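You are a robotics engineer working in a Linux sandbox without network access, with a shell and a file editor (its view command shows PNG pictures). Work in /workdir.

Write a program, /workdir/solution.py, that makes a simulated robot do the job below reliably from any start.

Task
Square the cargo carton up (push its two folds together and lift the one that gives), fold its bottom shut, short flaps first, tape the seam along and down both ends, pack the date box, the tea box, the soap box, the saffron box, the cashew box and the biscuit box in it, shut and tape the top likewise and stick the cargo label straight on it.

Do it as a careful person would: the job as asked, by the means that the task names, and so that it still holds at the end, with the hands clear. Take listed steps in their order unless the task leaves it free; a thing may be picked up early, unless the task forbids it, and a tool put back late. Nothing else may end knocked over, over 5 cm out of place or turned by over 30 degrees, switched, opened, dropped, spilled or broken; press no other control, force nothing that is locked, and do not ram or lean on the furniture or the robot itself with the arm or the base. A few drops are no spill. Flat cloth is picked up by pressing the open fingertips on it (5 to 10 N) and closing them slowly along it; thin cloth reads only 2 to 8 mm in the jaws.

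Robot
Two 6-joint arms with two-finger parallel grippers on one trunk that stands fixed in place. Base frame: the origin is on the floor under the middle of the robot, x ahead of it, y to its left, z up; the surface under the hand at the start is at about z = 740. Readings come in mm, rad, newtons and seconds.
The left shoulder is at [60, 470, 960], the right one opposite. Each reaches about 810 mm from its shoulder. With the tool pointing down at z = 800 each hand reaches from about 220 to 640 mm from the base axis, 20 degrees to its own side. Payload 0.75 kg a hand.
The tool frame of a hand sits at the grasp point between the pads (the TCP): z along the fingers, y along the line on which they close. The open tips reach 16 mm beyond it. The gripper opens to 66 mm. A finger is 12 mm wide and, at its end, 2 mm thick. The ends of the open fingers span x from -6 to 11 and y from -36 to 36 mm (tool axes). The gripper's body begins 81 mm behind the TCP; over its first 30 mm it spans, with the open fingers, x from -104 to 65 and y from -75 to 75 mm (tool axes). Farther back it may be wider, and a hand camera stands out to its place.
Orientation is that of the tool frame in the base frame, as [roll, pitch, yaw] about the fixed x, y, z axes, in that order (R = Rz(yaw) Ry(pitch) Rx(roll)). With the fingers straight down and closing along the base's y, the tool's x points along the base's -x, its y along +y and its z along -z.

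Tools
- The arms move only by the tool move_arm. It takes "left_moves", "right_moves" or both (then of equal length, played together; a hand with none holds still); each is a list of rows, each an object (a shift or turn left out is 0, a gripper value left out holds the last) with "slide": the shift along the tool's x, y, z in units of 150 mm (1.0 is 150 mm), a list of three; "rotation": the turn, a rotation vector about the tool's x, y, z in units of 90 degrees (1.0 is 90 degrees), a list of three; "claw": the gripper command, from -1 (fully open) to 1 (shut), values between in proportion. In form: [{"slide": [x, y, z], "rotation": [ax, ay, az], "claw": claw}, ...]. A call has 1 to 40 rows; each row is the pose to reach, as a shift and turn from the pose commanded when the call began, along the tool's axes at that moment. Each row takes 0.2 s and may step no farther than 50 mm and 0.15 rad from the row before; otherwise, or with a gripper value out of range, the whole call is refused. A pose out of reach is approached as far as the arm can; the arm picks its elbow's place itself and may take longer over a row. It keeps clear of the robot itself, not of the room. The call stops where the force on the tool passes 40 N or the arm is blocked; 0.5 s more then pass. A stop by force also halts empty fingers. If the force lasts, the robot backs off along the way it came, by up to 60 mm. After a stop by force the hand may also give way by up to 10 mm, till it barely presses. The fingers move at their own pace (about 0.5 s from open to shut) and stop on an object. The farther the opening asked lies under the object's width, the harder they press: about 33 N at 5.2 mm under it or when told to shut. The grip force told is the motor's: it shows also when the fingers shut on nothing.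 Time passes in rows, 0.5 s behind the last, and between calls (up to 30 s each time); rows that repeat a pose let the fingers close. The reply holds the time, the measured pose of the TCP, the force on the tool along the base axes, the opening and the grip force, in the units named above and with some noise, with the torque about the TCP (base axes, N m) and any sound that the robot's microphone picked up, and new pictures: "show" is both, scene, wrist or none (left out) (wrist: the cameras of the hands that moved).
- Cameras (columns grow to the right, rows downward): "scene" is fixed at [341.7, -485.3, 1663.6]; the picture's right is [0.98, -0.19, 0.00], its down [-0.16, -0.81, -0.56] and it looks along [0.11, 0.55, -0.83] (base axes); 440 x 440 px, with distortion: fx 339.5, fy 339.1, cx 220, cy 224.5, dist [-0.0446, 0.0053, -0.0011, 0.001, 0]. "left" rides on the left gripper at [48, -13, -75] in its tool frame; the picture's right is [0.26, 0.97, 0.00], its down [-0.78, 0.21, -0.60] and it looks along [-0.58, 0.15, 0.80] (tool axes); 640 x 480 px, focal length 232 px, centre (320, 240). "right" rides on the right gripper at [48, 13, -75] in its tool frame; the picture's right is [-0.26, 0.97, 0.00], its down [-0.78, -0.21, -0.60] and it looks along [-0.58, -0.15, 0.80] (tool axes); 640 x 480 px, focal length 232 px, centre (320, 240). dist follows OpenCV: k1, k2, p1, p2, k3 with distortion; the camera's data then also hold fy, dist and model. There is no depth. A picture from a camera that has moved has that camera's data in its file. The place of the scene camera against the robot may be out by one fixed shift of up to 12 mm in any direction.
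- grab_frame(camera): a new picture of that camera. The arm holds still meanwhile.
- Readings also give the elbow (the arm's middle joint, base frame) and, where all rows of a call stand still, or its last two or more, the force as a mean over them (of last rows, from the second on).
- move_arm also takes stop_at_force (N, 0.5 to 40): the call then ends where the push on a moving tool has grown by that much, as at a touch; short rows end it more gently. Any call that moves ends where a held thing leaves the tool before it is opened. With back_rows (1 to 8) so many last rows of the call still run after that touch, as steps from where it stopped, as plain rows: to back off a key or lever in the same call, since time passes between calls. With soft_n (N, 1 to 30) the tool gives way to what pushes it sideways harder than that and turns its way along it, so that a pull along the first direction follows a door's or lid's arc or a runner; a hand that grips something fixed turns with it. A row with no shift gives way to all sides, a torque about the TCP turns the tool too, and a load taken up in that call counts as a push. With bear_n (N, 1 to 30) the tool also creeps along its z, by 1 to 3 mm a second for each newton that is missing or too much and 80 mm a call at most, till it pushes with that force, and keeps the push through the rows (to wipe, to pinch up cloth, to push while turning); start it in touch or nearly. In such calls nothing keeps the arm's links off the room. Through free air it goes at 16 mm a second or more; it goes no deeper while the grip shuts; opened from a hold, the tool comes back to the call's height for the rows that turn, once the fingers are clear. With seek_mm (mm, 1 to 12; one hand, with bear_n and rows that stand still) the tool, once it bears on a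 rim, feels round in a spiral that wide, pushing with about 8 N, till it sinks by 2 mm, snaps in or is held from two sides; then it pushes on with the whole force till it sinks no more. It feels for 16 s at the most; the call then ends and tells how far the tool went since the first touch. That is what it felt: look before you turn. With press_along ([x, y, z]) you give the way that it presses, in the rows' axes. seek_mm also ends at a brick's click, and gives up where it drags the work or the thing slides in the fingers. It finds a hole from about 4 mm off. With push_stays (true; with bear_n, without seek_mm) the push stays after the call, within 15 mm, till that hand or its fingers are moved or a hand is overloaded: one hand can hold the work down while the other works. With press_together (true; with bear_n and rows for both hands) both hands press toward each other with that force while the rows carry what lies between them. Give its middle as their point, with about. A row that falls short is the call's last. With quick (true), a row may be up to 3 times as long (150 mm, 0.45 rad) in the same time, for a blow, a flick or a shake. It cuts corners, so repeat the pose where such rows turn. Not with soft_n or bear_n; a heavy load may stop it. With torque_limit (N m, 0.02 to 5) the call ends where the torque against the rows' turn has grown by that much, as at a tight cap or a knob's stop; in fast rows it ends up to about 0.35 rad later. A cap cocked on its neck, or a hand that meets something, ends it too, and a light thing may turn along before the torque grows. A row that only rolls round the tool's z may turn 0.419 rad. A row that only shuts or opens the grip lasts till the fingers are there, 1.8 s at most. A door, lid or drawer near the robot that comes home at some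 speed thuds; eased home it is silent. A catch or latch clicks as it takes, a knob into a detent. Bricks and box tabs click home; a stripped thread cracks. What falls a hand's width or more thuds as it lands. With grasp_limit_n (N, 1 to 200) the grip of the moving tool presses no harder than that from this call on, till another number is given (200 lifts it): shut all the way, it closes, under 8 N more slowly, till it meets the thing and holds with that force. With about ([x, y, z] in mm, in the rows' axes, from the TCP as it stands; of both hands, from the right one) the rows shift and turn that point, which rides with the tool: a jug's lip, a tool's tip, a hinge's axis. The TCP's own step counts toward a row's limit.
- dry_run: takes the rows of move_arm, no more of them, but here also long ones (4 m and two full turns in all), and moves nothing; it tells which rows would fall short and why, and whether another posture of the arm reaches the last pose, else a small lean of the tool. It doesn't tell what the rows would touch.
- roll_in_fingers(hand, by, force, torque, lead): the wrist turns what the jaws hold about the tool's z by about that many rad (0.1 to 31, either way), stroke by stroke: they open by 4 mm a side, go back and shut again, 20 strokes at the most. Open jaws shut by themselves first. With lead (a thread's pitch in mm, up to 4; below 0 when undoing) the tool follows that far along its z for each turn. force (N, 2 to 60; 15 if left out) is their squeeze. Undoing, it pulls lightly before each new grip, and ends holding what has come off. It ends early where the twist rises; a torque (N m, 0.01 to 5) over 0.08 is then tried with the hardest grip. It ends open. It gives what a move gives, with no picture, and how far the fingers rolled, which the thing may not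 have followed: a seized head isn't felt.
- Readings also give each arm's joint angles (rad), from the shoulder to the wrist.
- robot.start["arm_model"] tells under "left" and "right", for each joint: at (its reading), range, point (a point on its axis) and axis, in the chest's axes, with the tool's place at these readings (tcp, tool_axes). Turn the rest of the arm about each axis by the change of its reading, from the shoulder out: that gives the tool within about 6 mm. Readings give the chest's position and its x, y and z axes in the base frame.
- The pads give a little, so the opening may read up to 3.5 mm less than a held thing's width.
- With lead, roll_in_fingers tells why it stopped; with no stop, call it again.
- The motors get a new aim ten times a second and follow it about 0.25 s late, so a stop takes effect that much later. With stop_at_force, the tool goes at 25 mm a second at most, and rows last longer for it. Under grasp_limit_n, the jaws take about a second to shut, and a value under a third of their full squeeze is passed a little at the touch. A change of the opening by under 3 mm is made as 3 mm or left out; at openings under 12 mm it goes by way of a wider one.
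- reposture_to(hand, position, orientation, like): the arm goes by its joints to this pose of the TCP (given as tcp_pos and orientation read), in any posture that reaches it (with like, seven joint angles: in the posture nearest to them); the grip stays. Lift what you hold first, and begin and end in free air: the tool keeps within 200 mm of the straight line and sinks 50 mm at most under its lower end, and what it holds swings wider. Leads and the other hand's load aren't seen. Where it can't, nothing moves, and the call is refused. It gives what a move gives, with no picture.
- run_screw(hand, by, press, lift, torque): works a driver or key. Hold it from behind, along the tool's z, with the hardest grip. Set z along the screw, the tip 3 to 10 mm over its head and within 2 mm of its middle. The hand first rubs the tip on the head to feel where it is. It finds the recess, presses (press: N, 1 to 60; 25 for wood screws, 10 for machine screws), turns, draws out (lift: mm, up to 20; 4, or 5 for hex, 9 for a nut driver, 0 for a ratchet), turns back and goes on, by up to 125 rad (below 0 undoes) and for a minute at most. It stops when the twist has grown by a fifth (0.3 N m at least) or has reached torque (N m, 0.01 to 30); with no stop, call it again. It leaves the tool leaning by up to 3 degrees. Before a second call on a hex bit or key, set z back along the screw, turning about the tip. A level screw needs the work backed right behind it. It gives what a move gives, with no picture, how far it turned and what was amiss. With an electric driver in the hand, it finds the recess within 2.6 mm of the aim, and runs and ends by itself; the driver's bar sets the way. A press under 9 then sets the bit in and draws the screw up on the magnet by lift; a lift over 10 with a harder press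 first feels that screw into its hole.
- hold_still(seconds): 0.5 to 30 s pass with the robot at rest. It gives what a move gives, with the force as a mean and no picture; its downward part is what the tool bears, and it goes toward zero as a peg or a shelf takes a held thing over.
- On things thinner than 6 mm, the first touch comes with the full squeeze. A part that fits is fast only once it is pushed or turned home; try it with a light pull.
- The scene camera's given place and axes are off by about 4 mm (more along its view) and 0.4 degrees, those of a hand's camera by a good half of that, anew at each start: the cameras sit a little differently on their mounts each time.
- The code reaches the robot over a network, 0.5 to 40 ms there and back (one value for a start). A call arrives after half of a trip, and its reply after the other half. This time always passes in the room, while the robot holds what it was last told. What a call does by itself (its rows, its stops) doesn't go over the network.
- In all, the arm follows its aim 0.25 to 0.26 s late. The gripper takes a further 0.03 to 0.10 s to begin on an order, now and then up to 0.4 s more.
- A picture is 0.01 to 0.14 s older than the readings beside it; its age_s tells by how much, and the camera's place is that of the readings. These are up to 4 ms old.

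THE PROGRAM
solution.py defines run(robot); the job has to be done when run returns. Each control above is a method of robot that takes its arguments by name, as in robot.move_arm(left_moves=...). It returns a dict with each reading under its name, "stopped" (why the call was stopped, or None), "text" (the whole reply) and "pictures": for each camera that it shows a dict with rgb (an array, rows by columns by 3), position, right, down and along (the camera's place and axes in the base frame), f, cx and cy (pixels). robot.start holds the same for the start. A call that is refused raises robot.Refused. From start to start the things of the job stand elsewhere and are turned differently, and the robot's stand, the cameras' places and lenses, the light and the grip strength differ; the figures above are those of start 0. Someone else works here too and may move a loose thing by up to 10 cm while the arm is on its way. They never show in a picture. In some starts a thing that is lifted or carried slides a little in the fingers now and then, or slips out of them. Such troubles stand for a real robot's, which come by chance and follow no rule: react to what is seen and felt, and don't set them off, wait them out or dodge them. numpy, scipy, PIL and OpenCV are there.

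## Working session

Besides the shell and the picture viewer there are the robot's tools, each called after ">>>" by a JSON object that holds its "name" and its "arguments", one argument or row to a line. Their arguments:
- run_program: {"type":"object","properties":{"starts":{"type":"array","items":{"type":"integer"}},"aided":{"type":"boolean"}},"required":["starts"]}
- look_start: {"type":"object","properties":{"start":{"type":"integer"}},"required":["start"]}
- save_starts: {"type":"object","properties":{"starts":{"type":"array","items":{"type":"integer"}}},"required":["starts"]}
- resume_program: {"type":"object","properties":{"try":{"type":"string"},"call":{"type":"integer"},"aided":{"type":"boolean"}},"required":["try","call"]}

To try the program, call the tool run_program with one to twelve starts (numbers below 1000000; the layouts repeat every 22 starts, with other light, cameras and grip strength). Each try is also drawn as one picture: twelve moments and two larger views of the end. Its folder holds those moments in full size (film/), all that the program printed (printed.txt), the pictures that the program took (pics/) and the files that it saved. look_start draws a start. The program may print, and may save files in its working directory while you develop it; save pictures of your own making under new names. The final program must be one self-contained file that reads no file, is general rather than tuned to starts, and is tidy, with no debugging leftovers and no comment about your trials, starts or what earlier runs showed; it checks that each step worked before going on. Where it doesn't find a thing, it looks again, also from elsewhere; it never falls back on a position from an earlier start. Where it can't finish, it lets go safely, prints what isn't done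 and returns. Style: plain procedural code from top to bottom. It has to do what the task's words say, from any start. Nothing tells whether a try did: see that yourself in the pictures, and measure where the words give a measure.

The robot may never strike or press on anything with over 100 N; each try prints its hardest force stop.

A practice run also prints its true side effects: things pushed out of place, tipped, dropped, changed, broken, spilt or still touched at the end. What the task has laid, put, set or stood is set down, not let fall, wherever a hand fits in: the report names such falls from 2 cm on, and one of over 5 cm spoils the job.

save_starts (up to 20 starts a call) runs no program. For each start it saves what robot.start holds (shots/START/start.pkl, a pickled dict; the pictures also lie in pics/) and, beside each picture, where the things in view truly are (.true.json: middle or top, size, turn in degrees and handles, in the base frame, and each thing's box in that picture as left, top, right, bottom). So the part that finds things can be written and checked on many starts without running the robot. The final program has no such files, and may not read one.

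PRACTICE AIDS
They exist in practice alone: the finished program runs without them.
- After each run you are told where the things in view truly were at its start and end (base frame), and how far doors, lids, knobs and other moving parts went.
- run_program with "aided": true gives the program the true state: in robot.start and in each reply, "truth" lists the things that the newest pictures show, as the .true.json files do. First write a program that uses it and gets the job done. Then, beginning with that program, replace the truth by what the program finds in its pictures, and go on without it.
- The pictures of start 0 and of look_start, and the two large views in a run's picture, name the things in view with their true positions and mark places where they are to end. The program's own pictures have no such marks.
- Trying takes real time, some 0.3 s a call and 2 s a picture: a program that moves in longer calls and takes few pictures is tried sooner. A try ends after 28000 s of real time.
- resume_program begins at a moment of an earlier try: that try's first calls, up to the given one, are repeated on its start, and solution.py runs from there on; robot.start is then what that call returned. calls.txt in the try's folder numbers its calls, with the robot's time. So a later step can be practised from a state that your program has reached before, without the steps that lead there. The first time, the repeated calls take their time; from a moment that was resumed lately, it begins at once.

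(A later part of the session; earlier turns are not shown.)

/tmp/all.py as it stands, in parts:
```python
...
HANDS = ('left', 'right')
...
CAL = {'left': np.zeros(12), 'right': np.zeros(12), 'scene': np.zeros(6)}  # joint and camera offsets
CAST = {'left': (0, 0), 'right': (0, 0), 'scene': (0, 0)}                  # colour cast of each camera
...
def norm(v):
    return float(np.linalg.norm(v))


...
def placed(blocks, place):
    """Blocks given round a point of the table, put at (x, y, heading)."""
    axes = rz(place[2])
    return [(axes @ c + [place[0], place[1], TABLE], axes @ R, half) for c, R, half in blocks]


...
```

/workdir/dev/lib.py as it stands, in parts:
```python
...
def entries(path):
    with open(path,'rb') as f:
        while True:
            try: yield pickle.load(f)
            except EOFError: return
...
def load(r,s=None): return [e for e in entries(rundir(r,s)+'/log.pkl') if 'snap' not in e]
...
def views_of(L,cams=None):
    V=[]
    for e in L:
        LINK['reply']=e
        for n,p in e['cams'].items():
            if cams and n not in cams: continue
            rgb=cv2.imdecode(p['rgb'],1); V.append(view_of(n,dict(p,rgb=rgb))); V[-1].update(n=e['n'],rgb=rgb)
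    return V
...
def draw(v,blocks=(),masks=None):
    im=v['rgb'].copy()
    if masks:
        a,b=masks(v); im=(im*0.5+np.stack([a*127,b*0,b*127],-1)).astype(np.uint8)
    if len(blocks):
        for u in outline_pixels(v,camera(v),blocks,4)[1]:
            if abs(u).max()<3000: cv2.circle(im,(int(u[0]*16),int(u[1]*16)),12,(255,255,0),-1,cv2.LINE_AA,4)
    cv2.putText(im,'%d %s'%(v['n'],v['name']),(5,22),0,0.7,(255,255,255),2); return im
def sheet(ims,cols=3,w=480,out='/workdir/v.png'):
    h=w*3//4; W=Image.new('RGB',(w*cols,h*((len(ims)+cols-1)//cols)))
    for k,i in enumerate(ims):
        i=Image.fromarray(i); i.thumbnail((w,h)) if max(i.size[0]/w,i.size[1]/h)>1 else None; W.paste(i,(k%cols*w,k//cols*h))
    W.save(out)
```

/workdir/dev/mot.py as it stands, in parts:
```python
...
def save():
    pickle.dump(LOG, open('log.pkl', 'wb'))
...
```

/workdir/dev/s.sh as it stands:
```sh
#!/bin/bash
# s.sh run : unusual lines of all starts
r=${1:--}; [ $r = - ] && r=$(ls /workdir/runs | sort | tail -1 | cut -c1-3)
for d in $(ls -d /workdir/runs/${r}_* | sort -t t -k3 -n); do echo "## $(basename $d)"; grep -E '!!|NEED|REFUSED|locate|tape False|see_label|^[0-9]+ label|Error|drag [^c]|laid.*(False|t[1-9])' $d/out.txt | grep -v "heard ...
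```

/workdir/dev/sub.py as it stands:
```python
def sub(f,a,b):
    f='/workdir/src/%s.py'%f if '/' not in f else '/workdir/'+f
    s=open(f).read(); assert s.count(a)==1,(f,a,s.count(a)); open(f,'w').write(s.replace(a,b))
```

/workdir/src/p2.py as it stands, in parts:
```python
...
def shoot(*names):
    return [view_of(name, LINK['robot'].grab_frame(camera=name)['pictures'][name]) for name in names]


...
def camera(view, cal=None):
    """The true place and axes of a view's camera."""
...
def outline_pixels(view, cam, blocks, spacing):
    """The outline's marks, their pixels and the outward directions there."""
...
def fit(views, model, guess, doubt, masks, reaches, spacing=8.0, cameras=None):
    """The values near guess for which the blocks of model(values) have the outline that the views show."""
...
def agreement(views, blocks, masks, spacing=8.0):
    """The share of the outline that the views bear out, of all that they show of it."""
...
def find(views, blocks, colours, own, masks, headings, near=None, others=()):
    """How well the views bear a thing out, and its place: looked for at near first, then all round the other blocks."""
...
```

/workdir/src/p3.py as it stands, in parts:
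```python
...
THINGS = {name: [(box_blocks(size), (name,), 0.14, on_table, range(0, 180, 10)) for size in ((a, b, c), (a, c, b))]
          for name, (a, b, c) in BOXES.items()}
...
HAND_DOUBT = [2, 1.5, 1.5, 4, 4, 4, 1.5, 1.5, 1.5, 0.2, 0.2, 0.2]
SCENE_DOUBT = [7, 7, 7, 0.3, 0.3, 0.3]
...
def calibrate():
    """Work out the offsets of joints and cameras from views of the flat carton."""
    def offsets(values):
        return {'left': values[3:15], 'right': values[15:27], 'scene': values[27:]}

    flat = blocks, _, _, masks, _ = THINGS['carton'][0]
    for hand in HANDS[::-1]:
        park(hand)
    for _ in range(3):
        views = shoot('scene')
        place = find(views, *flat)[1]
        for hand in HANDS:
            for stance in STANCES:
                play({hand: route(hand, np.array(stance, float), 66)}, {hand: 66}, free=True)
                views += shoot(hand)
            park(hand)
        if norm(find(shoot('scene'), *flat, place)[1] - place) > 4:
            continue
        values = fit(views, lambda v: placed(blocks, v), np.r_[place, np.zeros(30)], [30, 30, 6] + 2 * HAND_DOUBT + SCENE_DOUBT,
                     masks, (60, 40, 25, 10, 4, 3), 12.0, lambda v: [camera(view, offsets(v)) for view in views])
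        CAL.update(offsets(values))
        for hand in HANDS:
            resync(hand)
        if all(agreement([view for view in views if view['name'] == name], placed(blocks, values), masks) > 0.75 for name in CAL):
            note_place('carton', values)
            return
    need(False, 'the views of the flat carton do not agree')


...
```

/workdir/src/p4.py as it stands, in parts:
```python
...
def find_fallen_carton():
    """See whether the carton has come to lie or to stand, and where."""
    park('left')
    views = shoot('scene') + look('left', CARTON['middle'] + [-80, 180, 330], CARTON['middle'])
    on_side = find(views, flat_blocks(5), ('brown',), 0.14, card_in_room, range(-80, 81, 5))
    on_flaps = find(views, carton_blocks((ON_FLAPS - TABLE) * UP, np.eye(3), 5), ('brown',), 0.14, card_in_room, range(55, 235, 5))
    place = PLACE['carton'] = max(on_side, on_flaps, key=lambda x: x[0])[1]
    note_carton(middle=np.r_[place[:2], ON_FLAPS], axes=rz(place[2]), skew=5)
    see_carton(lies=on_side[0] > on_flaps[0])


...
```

```bash
cd /workdir; dev/s.sh 099 120 | grep -vE 'locate .* off [0-9] ' | head -70; cat src/p2.py
```

```text
## 099_start113
449 !! label_carton/take_label:1890 None right hand OOR: row 5 (row 5: the arm would meet the robot's body; short by 6.0
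455 see_label [-0.3 -2.9  0.2] 0.95 cargo label [380.0, -80.0, 900.0] y58 t51 (0 ago)
476 label [ 2. 41.  0.] y1.8 0 [844.0, 845.0] 0.95
## 099_start114
53 locate gun [ 566.7 -338.1   80.4] off inf err [0.6 2.8 0.4] calls 2
142 drag gun [ 566.7 -338.1   80.4] [ 526.7 -338.1   80.4]
220 tape False [0.8, 0.91, 0.91, 0.91, 0.0, 0.77, 0.91, 0.91, 0.91, 0.0, 0.08]
533 see_label [-0.5  6.1  0.1] 0.94 cargo label [377.0, -67.0, 904.0] y56 t52 (0 ago)
554 label [ 4. 39.  0.] y-1.5 0 [844.0, 845.0] 0.95
554 drag gun [ 526.2 -338.8   81.7] [ 566.7 -338.    81.7]
## 099_start115
51 locate gun [ 714.2 -307.9   82.3] off inf err [7.8 9.9 0.3] calls 0
52 locate tea [383.5 496.5 117.3] off inf err [-6.3  2.6 -1.7] calls 0
52 locate saffron [518.5 489.4  96.1] off inf err [-6.3  3.6  1.1] calls 0
52 locate biscuit [657.9 465.7  52.1] off inf err [-6.9  5.8  0.1] calls 0
142 drag gun [ 714.2 -307.9   82.3] [ 654.2 -307.9   82.3]
156 drag gun [ 653.4 -307.8   83.1] [ 633.4 -307.8   83.1]
482 see_label [-2.9 -1.5  0.2] 0.95 cargo label [373.0, -88.0, 902.0] y60 t52 (0 ago)
504 label [ 2. 43.  0.] y-1.4 0 [844.0, 845.0] 0.95
504 drag gun [ 586.3 -314.5   83.1] [ 712.1 -311.    83.1]
## 099_start116
450 !! label_carton/take_label:1890 None right hand OOR: row 6 (row 6: the arm would meet the robot's body; short by 4.0
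456 see_label [ 3.4 -0.4  0.1] 0.95 cargo label [378.0, -85.0, 899.0] y60 t51 (0 ago)
478 label [-0. 44.  0.] y-0.5 0 [844.0, 845.0] 0.94
## 099_start117
52 locate soap [442.8 395.3  38.2] off inf err [ 7.5  0.7 -0.8] calls 0
52 locate saffron [422.3 503.4 113.7] off inf err [ 7.   2.8 -0.3] calls 0
52 locate biscuit [546.8 506.8  31.9] off inf err [ 9.4  0.2 -0.1] calls 0
119 !! shut_flaps/trap_short_flaps:1372 stopped in row 13 (left hand): LEFT 
121 !! shut_flaps/fold_second_long_flap:1379 stopped in row 1 (left hand): LEFT 
129 !! shut_flaps/fold_second_long_flap:1391 stopped in row 5 (left hand): LEFT 
130 !! shut_flaps/fold_second_long_flap:1391 stopped in row 3 (left hand): LEFT 
251 !! pack/take_box:1785 stopped in row 6 (left hand): LEFT 
262 !! lay_box/lay_box/travel:481 stopped in row 4 (left hand): LEFT heard: thud
264 laid tea False [0 0 0 0] [489. 110. -85.] y75 t0
266 locate tea [308.3 504.6 161.6] off 68 err [ 1.   3.9 -1.4] calls 2
476 !! label_carton/take_label:1890 None right hand OOR: row 6 (row 6: the arm would meet the robot's body; short by 10.
482 see_label [7.6 0.2 0.3] 0.95 cargo label [369.0, -78.0, 900.0] y58 t51 (0 ago)
505 label [ 2. 40.  0.] y1.6 0 [844.0, 846.0] 0.95
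## 099_start118
317 locate biscuit [718.3 411.7  43.8] off 11 err [-3.8 -1.2  1.8] calls 0
455 see_label [ 4.8  3.5 -0.4] 0.95 cargo label [377.0, -78.0, 902.0] y58 t51 (0 ago)
476 label [ 4. 39.  0.] y1.4 0 [844.0, 845.0] 0.95
## 099_start119
51 locate gun [ 630.9 -328.1   80.5] off inf err [10.6  2.1  0.5] calls 0
51 locate label [ 379.  -262.5    0.5] off inf err [ 7.1 -5.6  0.5] calls 0
122 !! shut_flaps/trap_short_flaps:1372 stopped in row 13 (left hand): LEFT 
278 drag saffron [665.8 226.2  66. ] [585.8 286.2  66. ]
465 see_label [ 0.3 -1.5 -0.4] 0.94 cargo label [373.0, -81.0, 905.0] y56 t51 (0 ago)
486 label [ 6. 41.  0.] y-2.2 0 [844.0, 845.0] 0.95
## 099_start120
107 !! shut_flaps/trap_short_flaps:1372 stopped in row 13 (left hand): LEFT 
109 !! shut_flaps/fold_second_long_flap:1379 stopped in row 4 (left hand): LEFT 
130 drag gun [ 584.3 -356.1  100. ] [ 564.3 -356.1  100. ]
139 locate gun [ 576.6 -357.    93.3] off 14 err [-3.6  3.9 -0.7] calls 0
453 see_label [-0.1  1.8 -0. ] 0.95 cargo label [385.0, -80.0, 901.0] y57 t51 (0 ago)
476 label [-2. 43.  0.] y-0.1 0 [844.0, 846.0] 0.95
476 drag gun [ 526.1 -359.1  101.2] [ 583.3 -357.1  101.2]
## 099_start121
110 NEED calibrate/calibrate/need:2051 the views of the flat carton do not agree
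## 099_start122
51 locate gun [ 529.3 -387.3  102.4] off inf err [-9.8  2.5 -0.6] calls 0
52 locate tea [343.5 438.9 169.4] off inf err [ 6.9  4.2 -1.6] calls 0
52 locate soap [399.  536.1  48.2] off inf err [7.4 3.4 0.2] calls 0
52 locate saffron [561.1 473.   80.8] off inf err [ 8.5  0.3 -2.2] calls 0
455 see_label [-2.6  3.6  0.2] 0.83 cargo label [386.0, -71.0, 901.0] y58 t52 (0 ago)
476 label [-5. 44.  0.] y0.5 0 [844.0, 845.0] 0.95
## 099_start126
328 drag biscuit [715.  408.7  65.2] [655.  448.7  65.2]
# ---------------------------------------------------------------- pictures

# hue, its tolerance, least and most saturation, from the logarithms of red / green and green / blue
COLOURS = {'table': (147, 28, 0.1, 0.4), 'card': (61, 19, 0.19, 0.64), 'tape': (61, 19, 0.54, 1.4), 'brown': (58, 20, 0.19, 1.4),
           'red': (8, 14, 0.5, 9), 'date': (42, 12, 0.33, 1.1), 'tea': (140, 18, 0.45, 9), 'soap': (-17, 15, 0.2, 0.7),
           'saffron': (8, 14, 0.5, 9), 'cashew': (82, 10, 0.6, 9), 'biscuit': (-132, 20, 0.38, 9)}


def ramp(x, zero, one):
    return np.clip((x - zero) / (one - zero), 0, 1)


def view_of(name, picture):
    """A picture with its camera's data and its hue and saturation, freed of the cast that the table shows."""
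    soft = cv2.GaussianBlur(picture['rgb'].astype(np.float32), (0, 0), 0.7) + 6
    rg, gb, light = np.log(soft[..., 0] / soft[..., 1]), np.log(soft[..., 1] / soft[..., 2]), soft.max(2) - 6
    table = (rg < -0.08) & (rg > -0.4) & (gb > -0.05) & (gb < 0.3) & (light > 60)
    if table.sum() > 6000:
        CAST[name] = (np.median(rg[table]) + 0.2, np.median(gb[table]) - 0.13)
        light = light * 130 / np.clip(np.percentile(light[table], 75), 90, 190)
    rg, gb = rg - CAST[name][0], gb - CAST[name][1]
    return {'name': name, 'soft': soft, 'light': light, 'hue': np.degrees(np.arctan2(gb, rg)), 'sat': np.hypot(rg, gb), 'colours': {},
            'eye': np.array(picture['position'], float), 'axes': np.column_stack([picture['right'], picture['down'], picture['along']]),
            'focus': np.array([picture['f'], picture.get('fy', picture['f'])]), 'centre': np.array([picture['cx'], picture['cy']]) - 0.5,
            'lens': np.array(picture.get('dist', np.zeros(5)), float), 'q': joints(name) if name in HANDS else None}


def shoot(*names):
    return [view_of(name, LINK['robot'].grab_frame(camera=name)['pictures'][name]) for name in names]


def colour(view, name):
    """How much each pixel is of a colour, from 0 to 1."""
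    known, sat, light = view['colours'], view['sat'], view['light']
    if name not in known:
        if name == 'white':
            known[name] = ramp(sat, 0.15, 0.09) * ramp(light, 95, 135)
        elif name == 'dark':
            known[name] = ramp(sat, 0.2, 0.13) * ramp(light, 105, 85)
        else:
            hue, tolerance, least, most = COLOURS[name]
            known[name] = (ramp(np.abs(wrap(view['hue'] - hue)), tolerance + 4, tolerance - 4) * ramp(light, 15, 30)
                           * ramp(sat, 0.85 * least, 1.15 * least) * ramp(sat, 1.1 * most, 0.9 * most))
    return known[name]


def paint(view, names):
    return np.minimum(sum(colour(view, name) for name in names), 1).astype(np.float32)


def camera(view, cal=None):
    """The true place and axes of a view's camera."""
    offsets = (cal or CAL)[view['name']]
    eye, axes = view['eye'], view['axes']
    if view['name'] in HANDS:
        eye, axes = corrected(view['name'], view['q'], eye, axes, offsets)
    return eye + axes @ offsets[-6:-3], axes @ turn(offsets[-3:])


def project(view, points, cam=None):
    eye, axes = cam or camera(view)
    c = (points - eye) @ axes
    depth = np.maximum(c[..., 2], 1e-3)
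    x, y = c[..., 0] / depth, c[..., 1] / depth
    k1, k2, p1, p2, k3 = view['lens']
    r = np.minimum(x * x + y * y, 2.0)
    grow = 1 + r * (k1 + r * (k2 + r * k3))
    if k1:
        x, y = x * grow + 2 * p1 * x * y + p2 * (r + 2 * x * x), y * grow + p1 * (r + 2 * y * y) + 2 * p2 * x * y
    return np.where(c[..., 2:] > 15, np.stack([x, y], -1) * view['focus'] + view['centre'], -1e4)


def sample(image, pixels):
    """The image at these pixels, zero outside it."""
    flat = np.clip(pixels, -1e4, 1e4).astype(np.float32).reshape(-1, 2)
    padded = np.vstack([flat, np.zeros((256 - len(flat) % 256, 2), np.float32)]).reshape(-1, 256, 2)
    values = cv2.remap(image.astype(np.float32, copy=False), padded[..., 0], padded[..., 1], cv2.INTER_LINEAR)
    return values.reshape((-1,) + image.shape[2:])[:len(flat)].reshape(pixels.shape[:-1] + image.shape[2:])


def blacked_out(view, shapes):
    """The view without what it shows of the shapes, each given by points on its skin."""
    keep = np.ones_like(view['light'])
    for points in shapes:
        pixels = project(view, points)
        pixels = pixels[np.abs(pixels).max(1) < 5000].astype(np.int32)
        if len(pixels):
            cv2.fillConvexPoly(keep, cv2.convexHull(pixels), 0)
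    return dict(view, light=view['light'] * keep, sat=view['sat'] * keep, colours={})


def without_loads(view):
    shell = np.array([unit(np.array(way) - 1.0) for way in np.ndindex(3, 3, 3) if way != (1, 1, 1)])
    return blacked_out(view, [pose_of(hand)[0] + pose_of(hand)[1] @ ball[:3] + ball[3] * shell
                              for hand in HANDS for ball in ARM[hand]['held']])


def look(hand, eye, target, across=(0, 0, 0)):
    """Take a picture of target from eye, or near it, aiming just past the fingers; its rows run along across."""
    mount, past_fingers = (48, 13 * MIRROR[hand], -75), frame((-0.12, 0, 1), (1, 0, 0))
    for nearer, higher in ((0, 0), (0, 40), (50, 0), (50, 60), (110, 60), (110, 130)):
        spot = eye + nearer * unit(SHOULDER[hand] - eye) + higher * UP
        poses = [at(spot, frame(target - spot, (1, 0.01, 0)) @ rz(roll) @ past_fingers.T, mount) for roll in range(0, 360, 15)]
        options = [best_run(hand, [pose]) + (pose,) for pose in poses]
        for _, run, pose in sorted(options, key=lambda x: x[0] + 6 * norm(np.cross(x[2][1][:, 1], across))):
            if run is not None and strain(run) == 0 and room_for(hand, run[0], 66) > 22:
                travel(hand, pose, gap=None if len(ARM[hand]['held']) else 66)
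                return shoot(hand)
    return []


# ---------------------------------------------------------------- fitting models to pictures

def on_blocks(blocks, marks, shift=0):
    """The points of marks: rows of block number, place in the block, way along its edge, way outwards."""
    c, R, half = (np.array(x)[marks[:, 0].astype(int)] for x in zip(*blocks))
    return c + np.einsum('nij,nj->ni', R, marks[:, 1:4] * half + shift)


def covered(blocks, eye, points, within=np.inf):
    """Whether a block lies on the ray from eye through each point, within so many times the point's distance."""
    hit = np.zeros(len(points), bool)
    for c, R, half in blocks:
        start, way = (eye - c) @ R, (points - eye) @ R + 1e-9
        a, b = (-half - start) / way, (half - start) / way
        enter, leave = np.minimum(a, b).max(1), np.maximum(a, b).min(1)
        hit |= (enter < leave) & (enter > 0) & (enter < within)
    return hit


def outline(blocks, eye, spacing):
    """Marks on the outline of the blocks as seen from eye."""
    marks = []
    for number, (c, R, half) in enumerate(blocks):
        seen_from = (eye - c) @ R
        for k in np.flatnonzero(half >= 4):
            i, j = (k + 1) % 3, (k + 2) % 3
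            for si, sj in ((1, 1), (1, -1), (-1, 1), (-1, -1)):
                if (si * seen_from[i] > half[i]) != (sj * seen_from[j] > half[j]):
                    n = max(2, int(2 * half[k] / spacing))
                    edge = np.zeros((n, 10))
                    edge[:, [0, 1 + i, 1 + j, 4 + k, 7 + i, 7 + j]] = number, si, sj, 1, si, sj
                    edge[:, 1 + k] = (2 * np.arange(n) + 1) / n - 1
                    marks.append(edge)
    marks = np.vstack(marks)
    return marks[~covered(blocks, eye, on_blocks(blocks, marks, marks[:, 7:] * 2.5))]


def outline_pixels(view, cam, blocks, spacing):
    """The outline's marks, their pixels and the outward directions there."""
    marks = outline(blocks, cam[0], spacing)
    pixels, along, out = (project(view, on_blocks(blocks, marks, shift), cam) for shift in (0, marks[:, 4:7], marks[:, 7:]))
    normals = (along - pixels)[:, ::-1] * [1, -1]
    normals *= np.sign(((out - pixels) * normals).sum(1))[:, None] / (np.linalg.norm(normals, axis=1, keepdims=True) + 1e-9)
    return marks, pixels, normals


def find_edges(view, cam, blocks, masks, reach, spacing):
    """For each mark of the outline, the nearest change from the inside to the outside colour within reach."""
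    marks, pixels, normals = outline_pixels(view, cam, blocks, spacing)
    offsets = np.arange(-reach - 5, reach + 5.1)
    inner, outer = (sample(mask, pixels[:, None] + offsets[:, None] * normals[:, None]) for mask in masks)
    n = len(offsets) - 10
    score = np.minimum(sum(inner[:, k:k + n] for k in (1, 2, 3)), sum(outer[:, k:k + n] for k in (7, 8, 9))) / 3
    best = np.argmax(score - 0.15 * np.abs(offsets[5:-5]) / reach, 1)
    found = score[np.arange(len(best)), best] > 0.7
    marks, normals, pixels = marks[found], normals[found], (pixels + normals * offsets[5 + best][:, None])[found]
    fine = np.arange(-4.5, 4.6, 0.5)
    shades = sample(view['soft'], pixels[:, None] + fine[:, None] * normals[:, None])
    change = np.maximum(np.einsum('nkc,nc->nk', np.diff(shades, axis=1), shades[:, -3:].mean(1) - shades[:, :3].mean(1)), 0) ** 3
    return marks, normals, pixels + normals * ((change @ (fine[1:] - 0.25)) / (change.sum(1) + 1e-9))[:, None]


def fit(views, model, guess, doubt, masks, reaches, spacing=8.0, cameras=None):
    """The values near guess for which the blocks of model(values) have the outline that the views show."""
    guess, doubt = np.array(guess, float), np.array(doubt, float)
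    if not views:
        return guess
    fixed = [camera(view) for view in views]
    cameras = cameras or (lambda values: fixed)
    sides = [masks(view) for view in views]
    change = np.zeros(len(guess))
    for reach in reaches:
        values = guess + change * doubt
        edges = [find_edges(view, cam, model(values), side, reach, spacing) for view, cam, side in zip(views, cameras(values), sides)]

        def misses(trial):
            blocks = model(guess + trial * doubt)
            miss = np.concatenate([((project(view, on_blocks(blocks, marks), cam) - pixels) * normals).sum(1)
                                   for view, cam, (marks, normals, pixels) in zip(views, cameras(guess + trial * doubt), edges)])
            return np.r_[np.sign(miss) * np.sqrt(np.log1p((miss / (0.15 * reach + 0.3)) ** 2)) / 2, trial]

        change = least_squares(misses, change, max_nfev=12).x
    return guess + change * doubt


def agreement(views, blocks, masks, spacing=8.0):
    """The share of the outline that the views bear out, of all that they show of it."""
    right = wrong = 0
    for view in views:
        inside, outside = masks(view)
        _, pixels, normals = outline_pixels(view, camera(view), blocks, spacing)
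        inner, outer = pixels - 3.5 * normals, pixels + 3.5 * normals
        right += np.minimum(sample(inside, inner), sample(np.maximum(outside, 0.6 * (1 - inside)), outer)).sum()
        wrong += np.maximum(sample(outside - colour(view, 'dark'), inner), sample(inside, outer)).sum()
    return right / (right + wrong + 4)


def search(views, blocks, shade, headings, centre=(520, 0), radius=(380, 760)):
    """The place (x, y, heading) on the table at which the blocks lie most on, and least beside, the shade."""
    extent = max(norm(c[:2]) + norm((np.abs(R) @ half)[:2]) for c, R, half in blocks)
    cell = 4.0 if extent < 120 else 7.0
    low = min(c[2] - np.abs(R[2]) @ half for c, R, half in blocks)
    high = max(c[2] + np.abs(R[2]) @ half for c, R, half in blocks)
    margin = math.ceil((extent + 20) / cell)

    def grid(middle, cells, z):
        x, y = np.meshgrid(*(m + cell * np.arange(-n, n + 1) for m, n in zip(middle, cells)), indexing='ij')
        return np.stack([x, y, np.full_like(x, z)], -1)

    heights = np.linspace(low + 1, high - 1, 1 + min(3, int((high - low) / 15)))[::-1]
    cells = [int(r / cell) + margin for r in radius]
    plans = []
    for z in heights:
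        pixels = [project(view, grid(centre, cells, TABLE + z)) for view in views]
        seen = sum(sample(1 - 0.9 * colour(view, 'dark'), p) for view, p in zip(views, pixels))
        plans.append((sum(sample(shade(view), p) for view, p in zip(views, pixels)) / (seen + 0.3)).astype(np.float32))
    best = (-np.inf, None)
    for angle in headings:
        away = np.array([distances(grid((0, 0), (margin, margin), z).reshape(-1, 3) @ rz(angle), blocks) for z in heights])
        on, beside = away < cell / 2, (away > cell) & (away < 20)
        kernels = (on / on.sum() - 0.5 * beside / beside.sum()).reshape(-1, 2 * margin + 1, 2 * margin + 1).astype(np.float32)
        score = sum(cv2.filter2D(plan, -1, kernel) for plan, kernel in zip(plans, kernels))[margin:-margin, margin:-margin]
        spot = np.unravel_index(np.argmax(score), score.shape)
        if score[spot] > best[0]:
            best = (score[spot], np.r_[centre + cell * (np.array(spot) + margin - cells), angle])
    return best[1]


# ---------------------------------------------------------------- the things

BOXES = {'date': (100, 55, 36), 'tea': (90, 52, 40), 'soap': (85, 52, 30),
         'saffron': (60, 45, 22), 'cashew': (85, 50, 38), 'biscuit': (95, 48, 35)}
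LABEL_HEIGHT = 75.0
LABEL = [block((0, 0, LABEL_HEIGHT), np.eye(3), (57, 38, 0.2))]
FEEDER = [block((26, 0, 37), np.eye(3), (60, 60, 38))]
LEAFLET = [block((66, 0, 133), ry(26.5), (0.5, 210, 148))]
HUB, ROLLER = np.array([125, 26.4, 0]), np.array([230.4, -35, 0])  # from the middle of the gun's handle
HANDLE = [block((0, 0, 0), np.eye(3), (65, 9.5, 15.5))]
ROLL = [block(HUB, rz(a), (53.5, 7, 25)) for a in range(0, 180, 15)]
HUB_FACE = [block(HUB + 24 * UP, rz(a), (37.7, 5, 1)) for a in range(0, 180, 15)]
NOSE = [block((205, -22, 0), rz(-25), (38, 13, 27))]
PLATE = [block((100, 12, -28), np.eye(3), (47, 29, 1))]
GUN_LIES = [(np.eye(3), 29.0), (ry(-21) @ rx(-90), 53.5), (ry(-4) @ rx(180), 29.0)]  # flat, on edge, upside down: axes and hub's height
LYING = np.array([[0.0, 0, -1], [1, 0, 0], [0, -1, 0]])  # the carton's axes while its bottom faces the robot
FLAT_SKEW = 88.0


def side_of(skew, k):
    """Side k of the carton in its own frame: middle, outward way, half length and half height."""
    s = 1 if k < 2 else -1
    if k % 2:
        out, middle = np.array([0.0, s, 0]), s * 85 * np.array([sin(skew), cos(skew), 0])
    else:
        out, middle = s * np.array([cos(skew), -sin(skew), 0]), np.array([s * 120.0, 0, 0])
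    return middle + 1.75 * out, out, (85, 120)[k % 2], (46.8, 50.8)[k % 2]


def carton_blocks(middle, axes, skew, upper=(0, 0, 0, 0), lower=(0, 0, 0, 0)):
    """Walls and flaps; a flap is at 0 degrees in line with its wall and at 90 when shut."""
    blocks = []
    for k in range(4):
        wall, out, length, height = side_of(skew, k)
        along = np.array([-out[1], out[0], 0])
        blocks.append(block(middle + axes @ wall, axes @ np.column_stack([out, along, UP]), (1.75, length, height)))
        for s, angle in ((1, upper[k]), (-1, lower[k])):
            way, face = s * cos(angle) * UP - sin(angle) * out, s * sin(angle) * UP + cos(angle) * out
            flap = wall + s * height * UP + 43 * way + 1.75 * (face - out)
            blocks.append(block(middle + axes @ flap, axes @ np.column_stack([s * face, along, way]), (1.75, length - 2, 43)))
    return blocks


def lying(x, y, angle, skew):
    """Middle, axes and skew of the carton when it lies on the long wall whose middle is at x, y."""
    axes = rz(angle) @ LYING
    return np.array([x, y, TABLE + 1.75]) - axes @ side_of(skew, 1)[0], axes, skew


def box_blocks(size):
    return [block((0, 0, size[2] / 2), np.eye(3), np.array(size) / 2)]


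def flat_blocks(skew):
    return [(c - TABLE * UP, R, half) for c, R, half in carton_blocks(*lying(0, 0, 0, skew))]


def gun_blocks(parts, lie=0):
    """Parts of the gun, given from the point of the table under its hub."""
    axes, height = GUN_LIES[lie]
    return [(axes @ (c - HUB) + height * UP, axes @ R, half) for c, R, half in parts]


def on_table(view):
    """Masks for the inside and outside of anything coloured that stands on the table."""
    return 1 - paint(view, ('table', 'dark')), colour(view, 'table')


def card_on_table(view):
    return colour(view, 'brown'), colour(view, 'table')


def card_in_room(view):
    return colour(view, 'brown'), paint(view, ('table', 'white'))


def red_on_rest(view):
    return colour(view, 'red'), 1 - colour(view, 'red')


def gun_on_table(view):
    return paint(view, ('red', 'brown')), paint(view, ('table', 'white'))


def white_on_rest(view):
    return colour(view, 'white'), 1 - colour(view, 'white')


def white_on_table(view):
    return colour(view, 'white'), colour(view, 'table')


def share_of(views, colours, points):
    """The share of these points that the views show in the colours, of those that no arm hides."""
    pixels = [project(view, points) for view in views]
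    return (sum(sample(paint(view, colours), p).sum() for view, p in zip(views, pixels))
            / (sum(sample(1 - colour(view, 'dark'), p).sum() for view, p in zip(views, pixels)) + 0.1 * len(points)))


def points_of(blocks, heights=(-1, 0, 1), count=5):
    grid = np.array([(x, y, z) for x in np.linspace(-1, 1, count) for y in np.linspace(-1, 1, count) for z in heights])
    return np.vstack([c + (grid * half) @ R.T for c, R, half in blocks])


def find(views, blocks, colours, own, masks, headings, near=None, others=()):
    """How well the views bear a thing out, and its place: looked for at near first, then all round the other blocks."""
    def shade(view):
        return paint(view, colours) - masks(view)[1]

    best = (0.0, near)
    areas = [] if near is None else [(near[2] + np.arange(-swing, swing + 1, 6), near[:2], (far, far))
                                     for far, swing in ((24, 30), (0, 0), (130, 30))]
    for area in areas + [(headings,)] if views else ():
        hidden = [] if area[1:] else [points_of([(c, R, half + 6)], (-1, 1), 3) for c, R, half in others]
        place = search([blacked_out(view, hidden) for view in views] if hidden else views, blocks, shade, *area)
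        place = fit(views, lambda values: placed(blocks, values), place, (10, 10, 10), masks, (10, 5, 3), 5.0)
        found = placed(blocks, place)
        shares = [share_of(views, names, points_of([b], (0, 1), 12)) for b, names in zip(found[:4:3], (colours[:1], colours))]
        score = agreement(views, found, masks, 5.0) * min(1, min(shares) / own)
        best = max((score, place), best, key=lambda x: x[0])
        if score > 0.7:
            break
    return best
```

```bash
cd /workdir; cat > /tmp/a.py <<'E'
exec(open('/workdir/dev/lib.py').read())
L=load('099',121)
V=views_of([e for e in L if 2<=e['n']<=40])
print([(v['n'],v['name']) for v in V],CAST)
CAL.update(L[45]['cal']); print(CAL)
blocks,_,_,masks,_=flat=THINGS['carton'][0]
place=find(V[:1],*flat); print(place)
place=place[1]
for name in CAL: print(name,agreement([v for v in V if v['name']==name],placed(blocks,place),masks),[round(agreement([v],placed(blocks,place),masks),2) for v in V if v['name']==name])
sheet([draw(v,placed(blocks,place),m) for v in (V[0],V[2],V[11]) for m in (None,masks)][::1],2,600)
E
python3 /tmp/a.py
```

```text
[(3, 'scene'), (5, 'left'), (7, 'left'), (9, 'left'), (11, 'left'), (13, 'left'), (15, 'left'), (17, 'left'), (19, 'left'), (22, 'right'), (24, 'right'), (26, 'right'), (28, 'right'), (30, 'right'), (32, 'right'), (34, 'right'), (36, 'right'), (38, 'scene'), (39, 'scene')] {'left': (np.float32(0.055058554), np.float32(0.0060726106)), 'right': (np.float32(0.027250066), np.float32(-0.015097596)), 'scene': (np.float32(0.075469494), np.float32(0.060611725))}
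{'left': array([0., 0., 0., 0., 0., 0., 0., 0., 0., 0., 0., 0.]), 'right': array([0., 0., 0., 0., 0., 0., 0., 0., 0., 0., 0., 0.]), 'scene': array([0., 0., 0., 0., 0., 0.])}
(np.float32(0.6832463), array([326.6,  65.2,   1.4]))
left 0.12691408 [np.float32(0.02), np.float32(0.01), np.float32(0.35), np.float32(0.3), np.float32(0.02), np.float32(0.18), np.float32(0.07), np.float32(0.11)]
right 0.08395221 [np.float32(0.0), np.float32(0.01), np.float32(0.02), np.float32(0.13), np.float32(0.01), np.float32(0.31), np.float32(0.18), np.float32(0.04)]
scene 0.6851302 [np.float32(0.68), np.float32(0.68), np.float32(0.68)]
```

View /workdir/v.png

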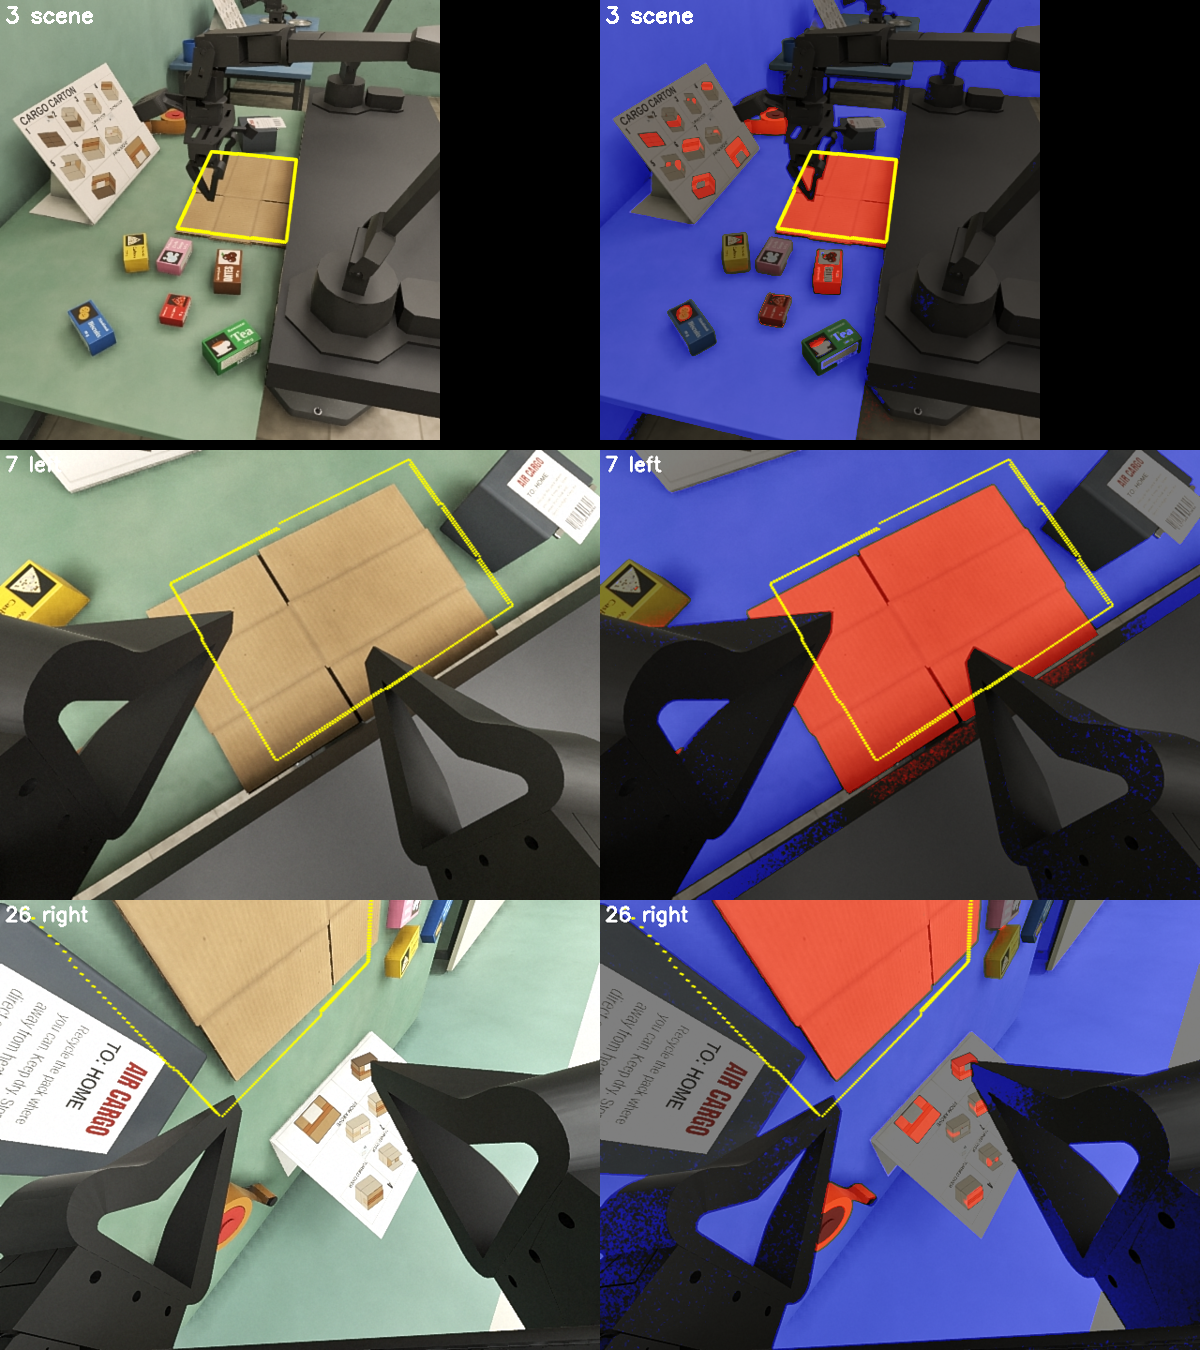

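```bash
cd /workdir; cat > /tmp/a.py <<'E'
exec(open('/workdir/dev/lib.py').read())
L=load('099',121)
V=views_of([e for e in L if 2<=e['n']<=111])
S=[v for v in V if v['name']=='scene']
blocks,_,_,masks,_=flat=THINGS['carton'][0]
print(S[0]['eye'],S[0]['axes'][:,2]*100,S[0]['focus'])
for a,b in zip(S[::2],S[1::2]):
    p=find([a],*flat); print(a['n'],p,b['n'],find([b],*flat,p[1]))
def offsets(values): return {'left': values[3:15], 'right': values[15:27], 'scene': values[27:]}
views=V[:17]
for place in (find(S[:1],*flat)[1],np.array([311,112,1.])):
    values = fit(views, lambda v: placed(blocks, v), np.r_[place, np.zeros(30)], [30, 30, 6] + 2 * HAND_DOUBT + SCENE_DOUBT, masks, (60, 40, 25, 10, 4, 3), 12.0, lambda v: [camera(view, offsets(v)) for view in views])
    CAL.update(offsets(values)); print(values[:3],CAL)
    print([agreement([view for view in views if view['name'] == name], placed(blocks, values), masks) for name in CAL])
    for k in CAL: CAL[k]=CAL[k]*0
ims=[]
for p in (find(S[:1],*flat)[1],np.array([311,112,1.])):
    v=S[0]; im=cv2.resize(v['rgb'][130:270,160:320],None,fx=4,fy=4,interpolation=cv2.INTER_CUBIC)
    for u in outline_pixels(v,camera(v),placed(blocks,p),8)[1]: cv2.circle(im,(int((u[0]-160+.5)*4),int((u[1]-130+.5)*4)),1,(255,0,0),-1)
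    ims.append(im)
Image.fromarray(np.hstack(ims)).save('/workdir/v.png')
E
python3 /tmp/a.py
```

```text
[ 168.1  973.3 1383.5] [ 17.9 -77.7 -60.3] [418.2 417.8]
3 (np.float32(0.6832463), array([326.6,  65.2,   1.4])) 38 (np.float32(0.97931564), array([326. ,  79.7,   1.1]))
39 (np.float32(0.67962134), array([326.4,  65. ,   1.3])) 74 (np.float32(0.979283), array([326. ,  79.8,   1.2]))
75 (np.float32(0.6959777), array([326.6,  67.1,   1.7])) 110 (np.float32(0.9792184), array([326. ,  80.3,   1.2]))
[309.9 113.3   0.3] {'left': array([ 0.1,  0.4, -0. , -1.2,  0.2,  0.9, -0.1, -1.5, -0.5, -0.1, -0.2, -0.2]), 'right': array([-0.5,  0.4, -0.3,  1.1,  0.4, -1.4, -1.5,  0.8, -3.2,  0.2, -0. , -0. ]), 'scene': array([ 2.8, 13.1,  0.1, -0.5,  0.1,  0.1])}
[np.float32(0.9250703), np.float32(0.86668193), np.float32(0.97687644)]
[309.9 113.4   0.3] {'left': array([ 0.1,  0.4, -0. , -1.2,  0.2,  0.9, -0.1, -1.5, -0.6, -0.1, -0.2, -0.2]), 'right': array([-0.5,  0.4, -0.3,  1.1,  0.5, -1.4, -1.5,  0.8, -3.2,  0.1, -0. , -0. ]), 'scene': array([ 2.7, 13. ,  0.4, -0.5,  0.1,  0.1])}
[np.float32(0.92521745), np.float32(0.8672235), np.float32(0.9768072)]
```

View /workdir/v.png

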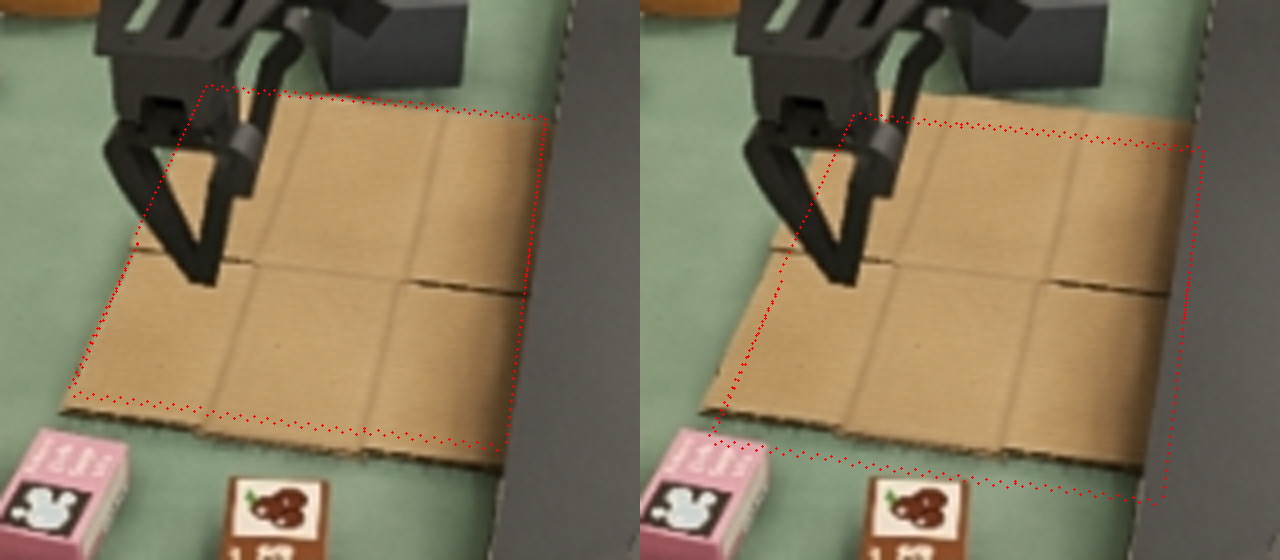

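```bash
cd /workdir; cat > /tmp/e.py <<'E'
exec(open('/workdir/dev/sub.py').read())
sub('p3',"""        views = shoot('scene')
        place = find(views, *flat)[1]
        for hand in HANDS:""","""        views = shoot('scene')
        for hand in HANDS:""")
sub('p3',"""        if norm(find(shoot('scene'), *flat, place)[1] - place) > 4:
            continue
""","""        place = find(views[:1], *flat, find(views[:1], *flat)[1])[1]
        before, after = (find(scene, *flat, place)[1] for scene in (views[:1], shoot('scene')))
        if norm(after - before) > 5:
            continue
""")
E
python3 /tmp/e.py; cat > /tmp/a.py <<'E'
exec(open('/workdir/dev/lib.py').read())
import itertools
from multiprocessing import Pool
def one(d):
    L=[e for e in itertools.islice(entries(d+'/log.pkl'),70) if 'snap' not in e]
    L=[e for e in L if 'calibrate' in e['tag']]
    for k in CAL: CAL[k]=CAL[k]*0
    V=views_of(L)[:18]
    if len(V)<18: return None
    blocks,_,_,masks,_=flat=THINGS['carton'][0]
    views=V[:17]
    place = find(views[:1], *flat, find(views[:1], *flat)[1])[1]
    before, after = (find(scene, *flat, place)[1] for scene in (views[:1], V[17:]))
    def offsets(values): return {'left': values[3:15], 'right': values[15:27], 'scene': values[27:]}
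    values = fit(views, lambda v: placed(blocks, v), np.r_[place, np.zeros(30)], [30, 30, 6] + 2 * HAND_DOUBT + SCENE_DOUBT, masks, (60, 40, 25, 10, 4, 3), 12.0, lambda v: [camera(view, offsets(v)) for view in views])
    CAL.update(offsets(values))
    return d[-12:],round(norm(after-before),1),round(norm(values[:3]-place)),[round(float(agreement([view for view in views if view['name'] == name], placed(blocks, values), masks)),2) for name in CAL]
D={}
for d in sorted(glob.glob('/workdir/runs/0[89]*')):
    if int(d.split('/')[-1][:3])>=84 and os.path.exists(d+'/out.txt') and '== survey' in open(d+'/out.txt').read(): D[d.split('start')[1]]=d
R=[r for r in Pool(os.cpu_count()).map(one,list(D.values())) if r]
print(len(R))
for key in (lambda r:-r[1],lambda r:-r[2],lambda r:min(r[3])):
    for r in sorted(R,key=key)[:5]: print(r)
    print()
E
nproc; OMP_NUM_THREADS=1 timeout 570 python3 /tmp/a.py
```

```text
2
102
('/086_start11', 1.2, 15, [0.92, 0.87, 0.97])
('/096_start91', 0.9, 55, [0.98, 0.97, 0.98])
('/096_start92', 0.9, 20, [0.95, 0.95, 0.97])
('/090_start56', 0.8, 5, [0.95, 0.93, 0.98])
('/089_start33', 0.6, 8, [0.94, 0.85, 0.97])

('/096_start91', 0.9, 55, [0.98, 0.97, 0.98])
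('096_start100', 0.1, 37, [0.95, 0.96, 0.98])
('099_start121', 0.2, 37, [0.93, 0.87, 0.98])
('s/085_start4', 0.1, 29, [0.96, 0.96, 0.98])
('/089_start49', 0.0, 29, [0.95, 0.95, 0.96])

('/089_start33', 0.6, 8, [0.94, 0.85, 0.97])
('/086_start11', 1.2, 15, [0.92, 0.87, 0.97])
('/091_start71', 0.1, 8, [0.93, 0.87, 0.96])
('099_start121', 0.2, 37, [0.93, 0.87, 0.98])
('/090_start55', 0.1, 20, [0.92, 0.88, 0.97])
```

```bash
cd /workdir; dev/s.sh 099 120 | grep -vE 'locate .* off [0-9] ' | sed -n '/start126/,$p'; grep -E 'tape |!!|NEED|drag' runs/099_start114/out.txt | cut -c1-160; cat dev/probes.py | head -60
```

```text
## 099_start126
328 drag biscuit [715.  408.7  65.2] [655.  448.7  65.2]
477 see_label [0.5 3.6 0.5] 0.95 cargo label [367.0, -76.0, 900.0] y58 t51 (0 ago)
498 label [-3. 43.  1.] y-1.1 0 [844.0, 847.0] 0.95
## 099_start132
141 drag gun [ 715.5 -356.7   92.2] [ 655.5 -356.7   92.2]
150 drag gun [ 654.8 -359.3   87. ] [ 614.8 -359.3   87. ]
159 locate gun [ 619.6 -359.    77.3] off 11 err [-4.4  2.5  0.3] calls 0
275 drag soap [669.4 161.2  98.8] [609.4 201.2  98.8]
487 see_label [2.9 1.  0.4] 0.94 cargo label [370.0, -80.0, 905.0] y59 t51 (0 ago)
508 label [-3. 39.  0.] y0.1 0 [844.0, 845.0] 0.94
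508 drag gun [ 555.1 -360.6   93.2] [ 712.9 -358.8   93.2]
54 drag carton [417.1 132.5   0.3] [480. 110.   0.]
142 drag gun [ 566.7 -338.1   80.4] [ 526.7 -338.1   80.4]
169 see lay_tape [396.9 -35.8 876.8] 146 skew 1 [88 51 88 54] moved 4 err [ 2.7 -1.9  0.8] 1.5 true wall [87.8] tilt 90 bb53 fb53 lb89 rb89
175 see lay_tape [394.8 -42.7 876.8] 145 skew 4 [90 91 90 90] moved 7 err [-2.  -0.6  0.8] -0.3 true wall [87.7] tilt 90 bb90 fb90 lb90 rb90
191 !! tape_seam/lay_tape:1616 None heard: snap
220 tape False [0.8, 0.91, 0.91, 0.91, 0.0, 0.77, 0.91, 0.91, 0.91, 0.0, 0.08]
235 see lay_tape [399.1 -36.  876.8] 145 skew 1 [90 90 90 90] moved 3 err [ 3.5 -2.1  0.8] 0.5 true wall [87.7] tilt 90 bb90 fb90 lb90 rb90
241 see lay_tape [397.  -42.7 876.8] 145 skew 5 [90 90 90 90] moved 7 err [-4.4  1.8  0.8] -0.5 true wall [87.8] tilt 90 bb90 fb90 lb90 rb90
261 !! tape_seam/put_gun_down/travel:481 None heard: snap
277 tape True [0.75, 0.91, 0.91, 0.91, 0.91, 0.91]
480 see lay_tape [401.4 -38.6 792.5] 148 skew -1 [88 51 88 57] moved 2 err [-1.3  1.4  0.5] 1.5 true wall [89.6] tilt 90 bb90 fb90 lb90 bt53 ft53 lt88 rt88
486 see lay_tape [400.8 -41.9 792.5] 147 skew 1 [90 90 90 90] moved 3 err [ 1.7 -3.8  0.5] -0.2 true wall [89.6] tilt 90 bb90 fb90 bt90 ft90 lt90 rb90 rt90
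506 !! tape_seam/put_gun_down/travel:481 None heard: snap
521 tape True [0.9, 0.91, 0.91, 0.91, 0.91, 0.89]
554 drag gun [ 526.2 -338.8   81.7] [ 566.7 -338.    81.7]
def tr(name): return H['truth'].get(name) if H['n'] - H['fresh'].get(name, -99) < 6 else None
_cal = calibrate
def calibrate():
    _cal(); t = H['truth'].get('cargo carton')
    if t: H['gauge'] = np.r_[np.array(t['centre'][:2]) - PLACE['carton'][:2], 0]; say('gauge', H['gauge'])
_see = see_carton
def see_carton(*a, **k):
    before = CARTON['middle'], heading(CARTON['axes']); r = _see(*a, **k); t = tr('cargo carton'); err = ''
    if t:
        w = [CARTON['middle'] + CARTON['axes'] @ side_of(CARTON['skew'], i)[0] + H['gauge'] - t['centre'] for i in (1, 3)]
        walls = [x['now'] if 'back' not in n else 180 - x['now'] for n, x in H['truth'].items() if n.endswith('wall') and tr(n)]
        err = 'err %s %.1f true wall %s tilt %s' % (min(w, key=norm), wrap(heading(CARTON['axes']) - t['yaw'], 180), walls[:1], t['tilt'])
    say('see', where().split('/')[-2], CARTON['middle'], '%.0f skew %.0f' % (heading(CARTON['axes']), CARTON['skew']), np.round(r).astype(int), 'moved %.0f' % norm(before[0] - CARTON['middle']), err,
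        ' '.join(''.join(w[0] for w in n.split()[2:4]) + '%.0f' % x['now'] for n, x in H['truth'].items() if n.endswith('flap') and tr(n) and abs(x['now']) > 3))
    return r
_locate = locate
def locate(name, *a, **k):
    n0 = H['n']; r = _locate(name, *a, **k); t = H['truth'].get({'gun': 'red tape gun', 'label': 'cargo label', 'carton': 'cargo carton'}.get(name, name + ' box')); err = np.zeros(3)
    if t: err = np.r_[PLACE[name][:2] + H['gauge'][:2] - (np.array(t['handles'][0]) + rz(PLACE[name][2]) @ HUB if name == 'gun' else t['centre'])[:2], wrap(PLACE[name][2] - t['yaw'] - 90 * (name in ('label', 'carton')), 180)]
    if H['n'] > n0 or norm(err) > 7 or 6 < r < np.inf: say('locate', name, PLACE[name], 'off %.0f' % r, 'err', err, 'calls', H['n'] - n0)
    return r
_drag = drag
def drag(name, goal, *a):
    say('drag', name, PLACE[name], goal); _drag(name, goal, *a)
def brief(n):
    t = H['truth'].get(n); return t and '%s %s y%.0f t%.0f (%d ago)' % (n[:12], t['centre'], t['yaw'], t['tilt'], H['n'] - H['fresh'][n])
_agree = agreement
def agreement(*a):
    H['score'] = _agree(*a); return H['score']
_sg = see_gun
def see_gun():
    r = _sg(); t = tr('red tape gun'); p, R, _ = pose_of('right')
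    say('gun', GUN['values'], 'score %.2f gap %.0f' % (H['score'], gap_of('right')), t and (R @ GUN['axes']).T @ (p + R @ (GUN['roller'] - GUN['axes'] @ ROLLER) + H['gauge'] - t['handles'][0])); return r
_roll = roll
def roll(*a, **k):
    r = _roll(*a, **k); x = LINK['reply']['text']
    say('roll', np.array(a[-1]).round().astype(int), r.round().astype(int), 'F', (np.array(LINK['reply']['right_wrist_force']) @ CARTON['axes']).round().astype(int), 'rip' * x.count('rip'), 'SNAP' * ('snap' in x)); return r
_share = share_of
def share_of(views, colours, points):
    r = _share(views, colours, points); H.setdefault('shares', []).append(round(float(r), 2)); return r
_th = tape_holds
def tape_holds():
    H['shares'] = []; r = _th(); say('tape', r, H['shares'][-14:]); return r
_lb = lay_box
def lay_box(*a):
    H['box'] = a[0]; H['laid'] = _lb(*a); return H['laid']
_li = look_inside
def look_inside(bases):
    r = _li(bases); n = H.get('box'); old, H['inside'] = H.get('inside'), r
    if n:
        t = H['truth'].get(n + ' box')
        say('laid', n, H['laid'], (100 * (r[n] - old[n])).round().astype(int), t and '%s y%.0f t%.0f' % (((np.array(t['centre']) - H['gauge'] - on_top(0, 0, 0)) @ CARTON['axes']).round(), wrap(t['yaw'] - heading(CARTON['axes']), 180), t['tilt']))
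    return r
_sl = see_label
def see_label():
    r = _sl(); say('see_label', r, '%.2f' % H['score'], brief('cargo label')); return r
_cl = check_label
def check_label():
    try: _cl()
    finally:
```

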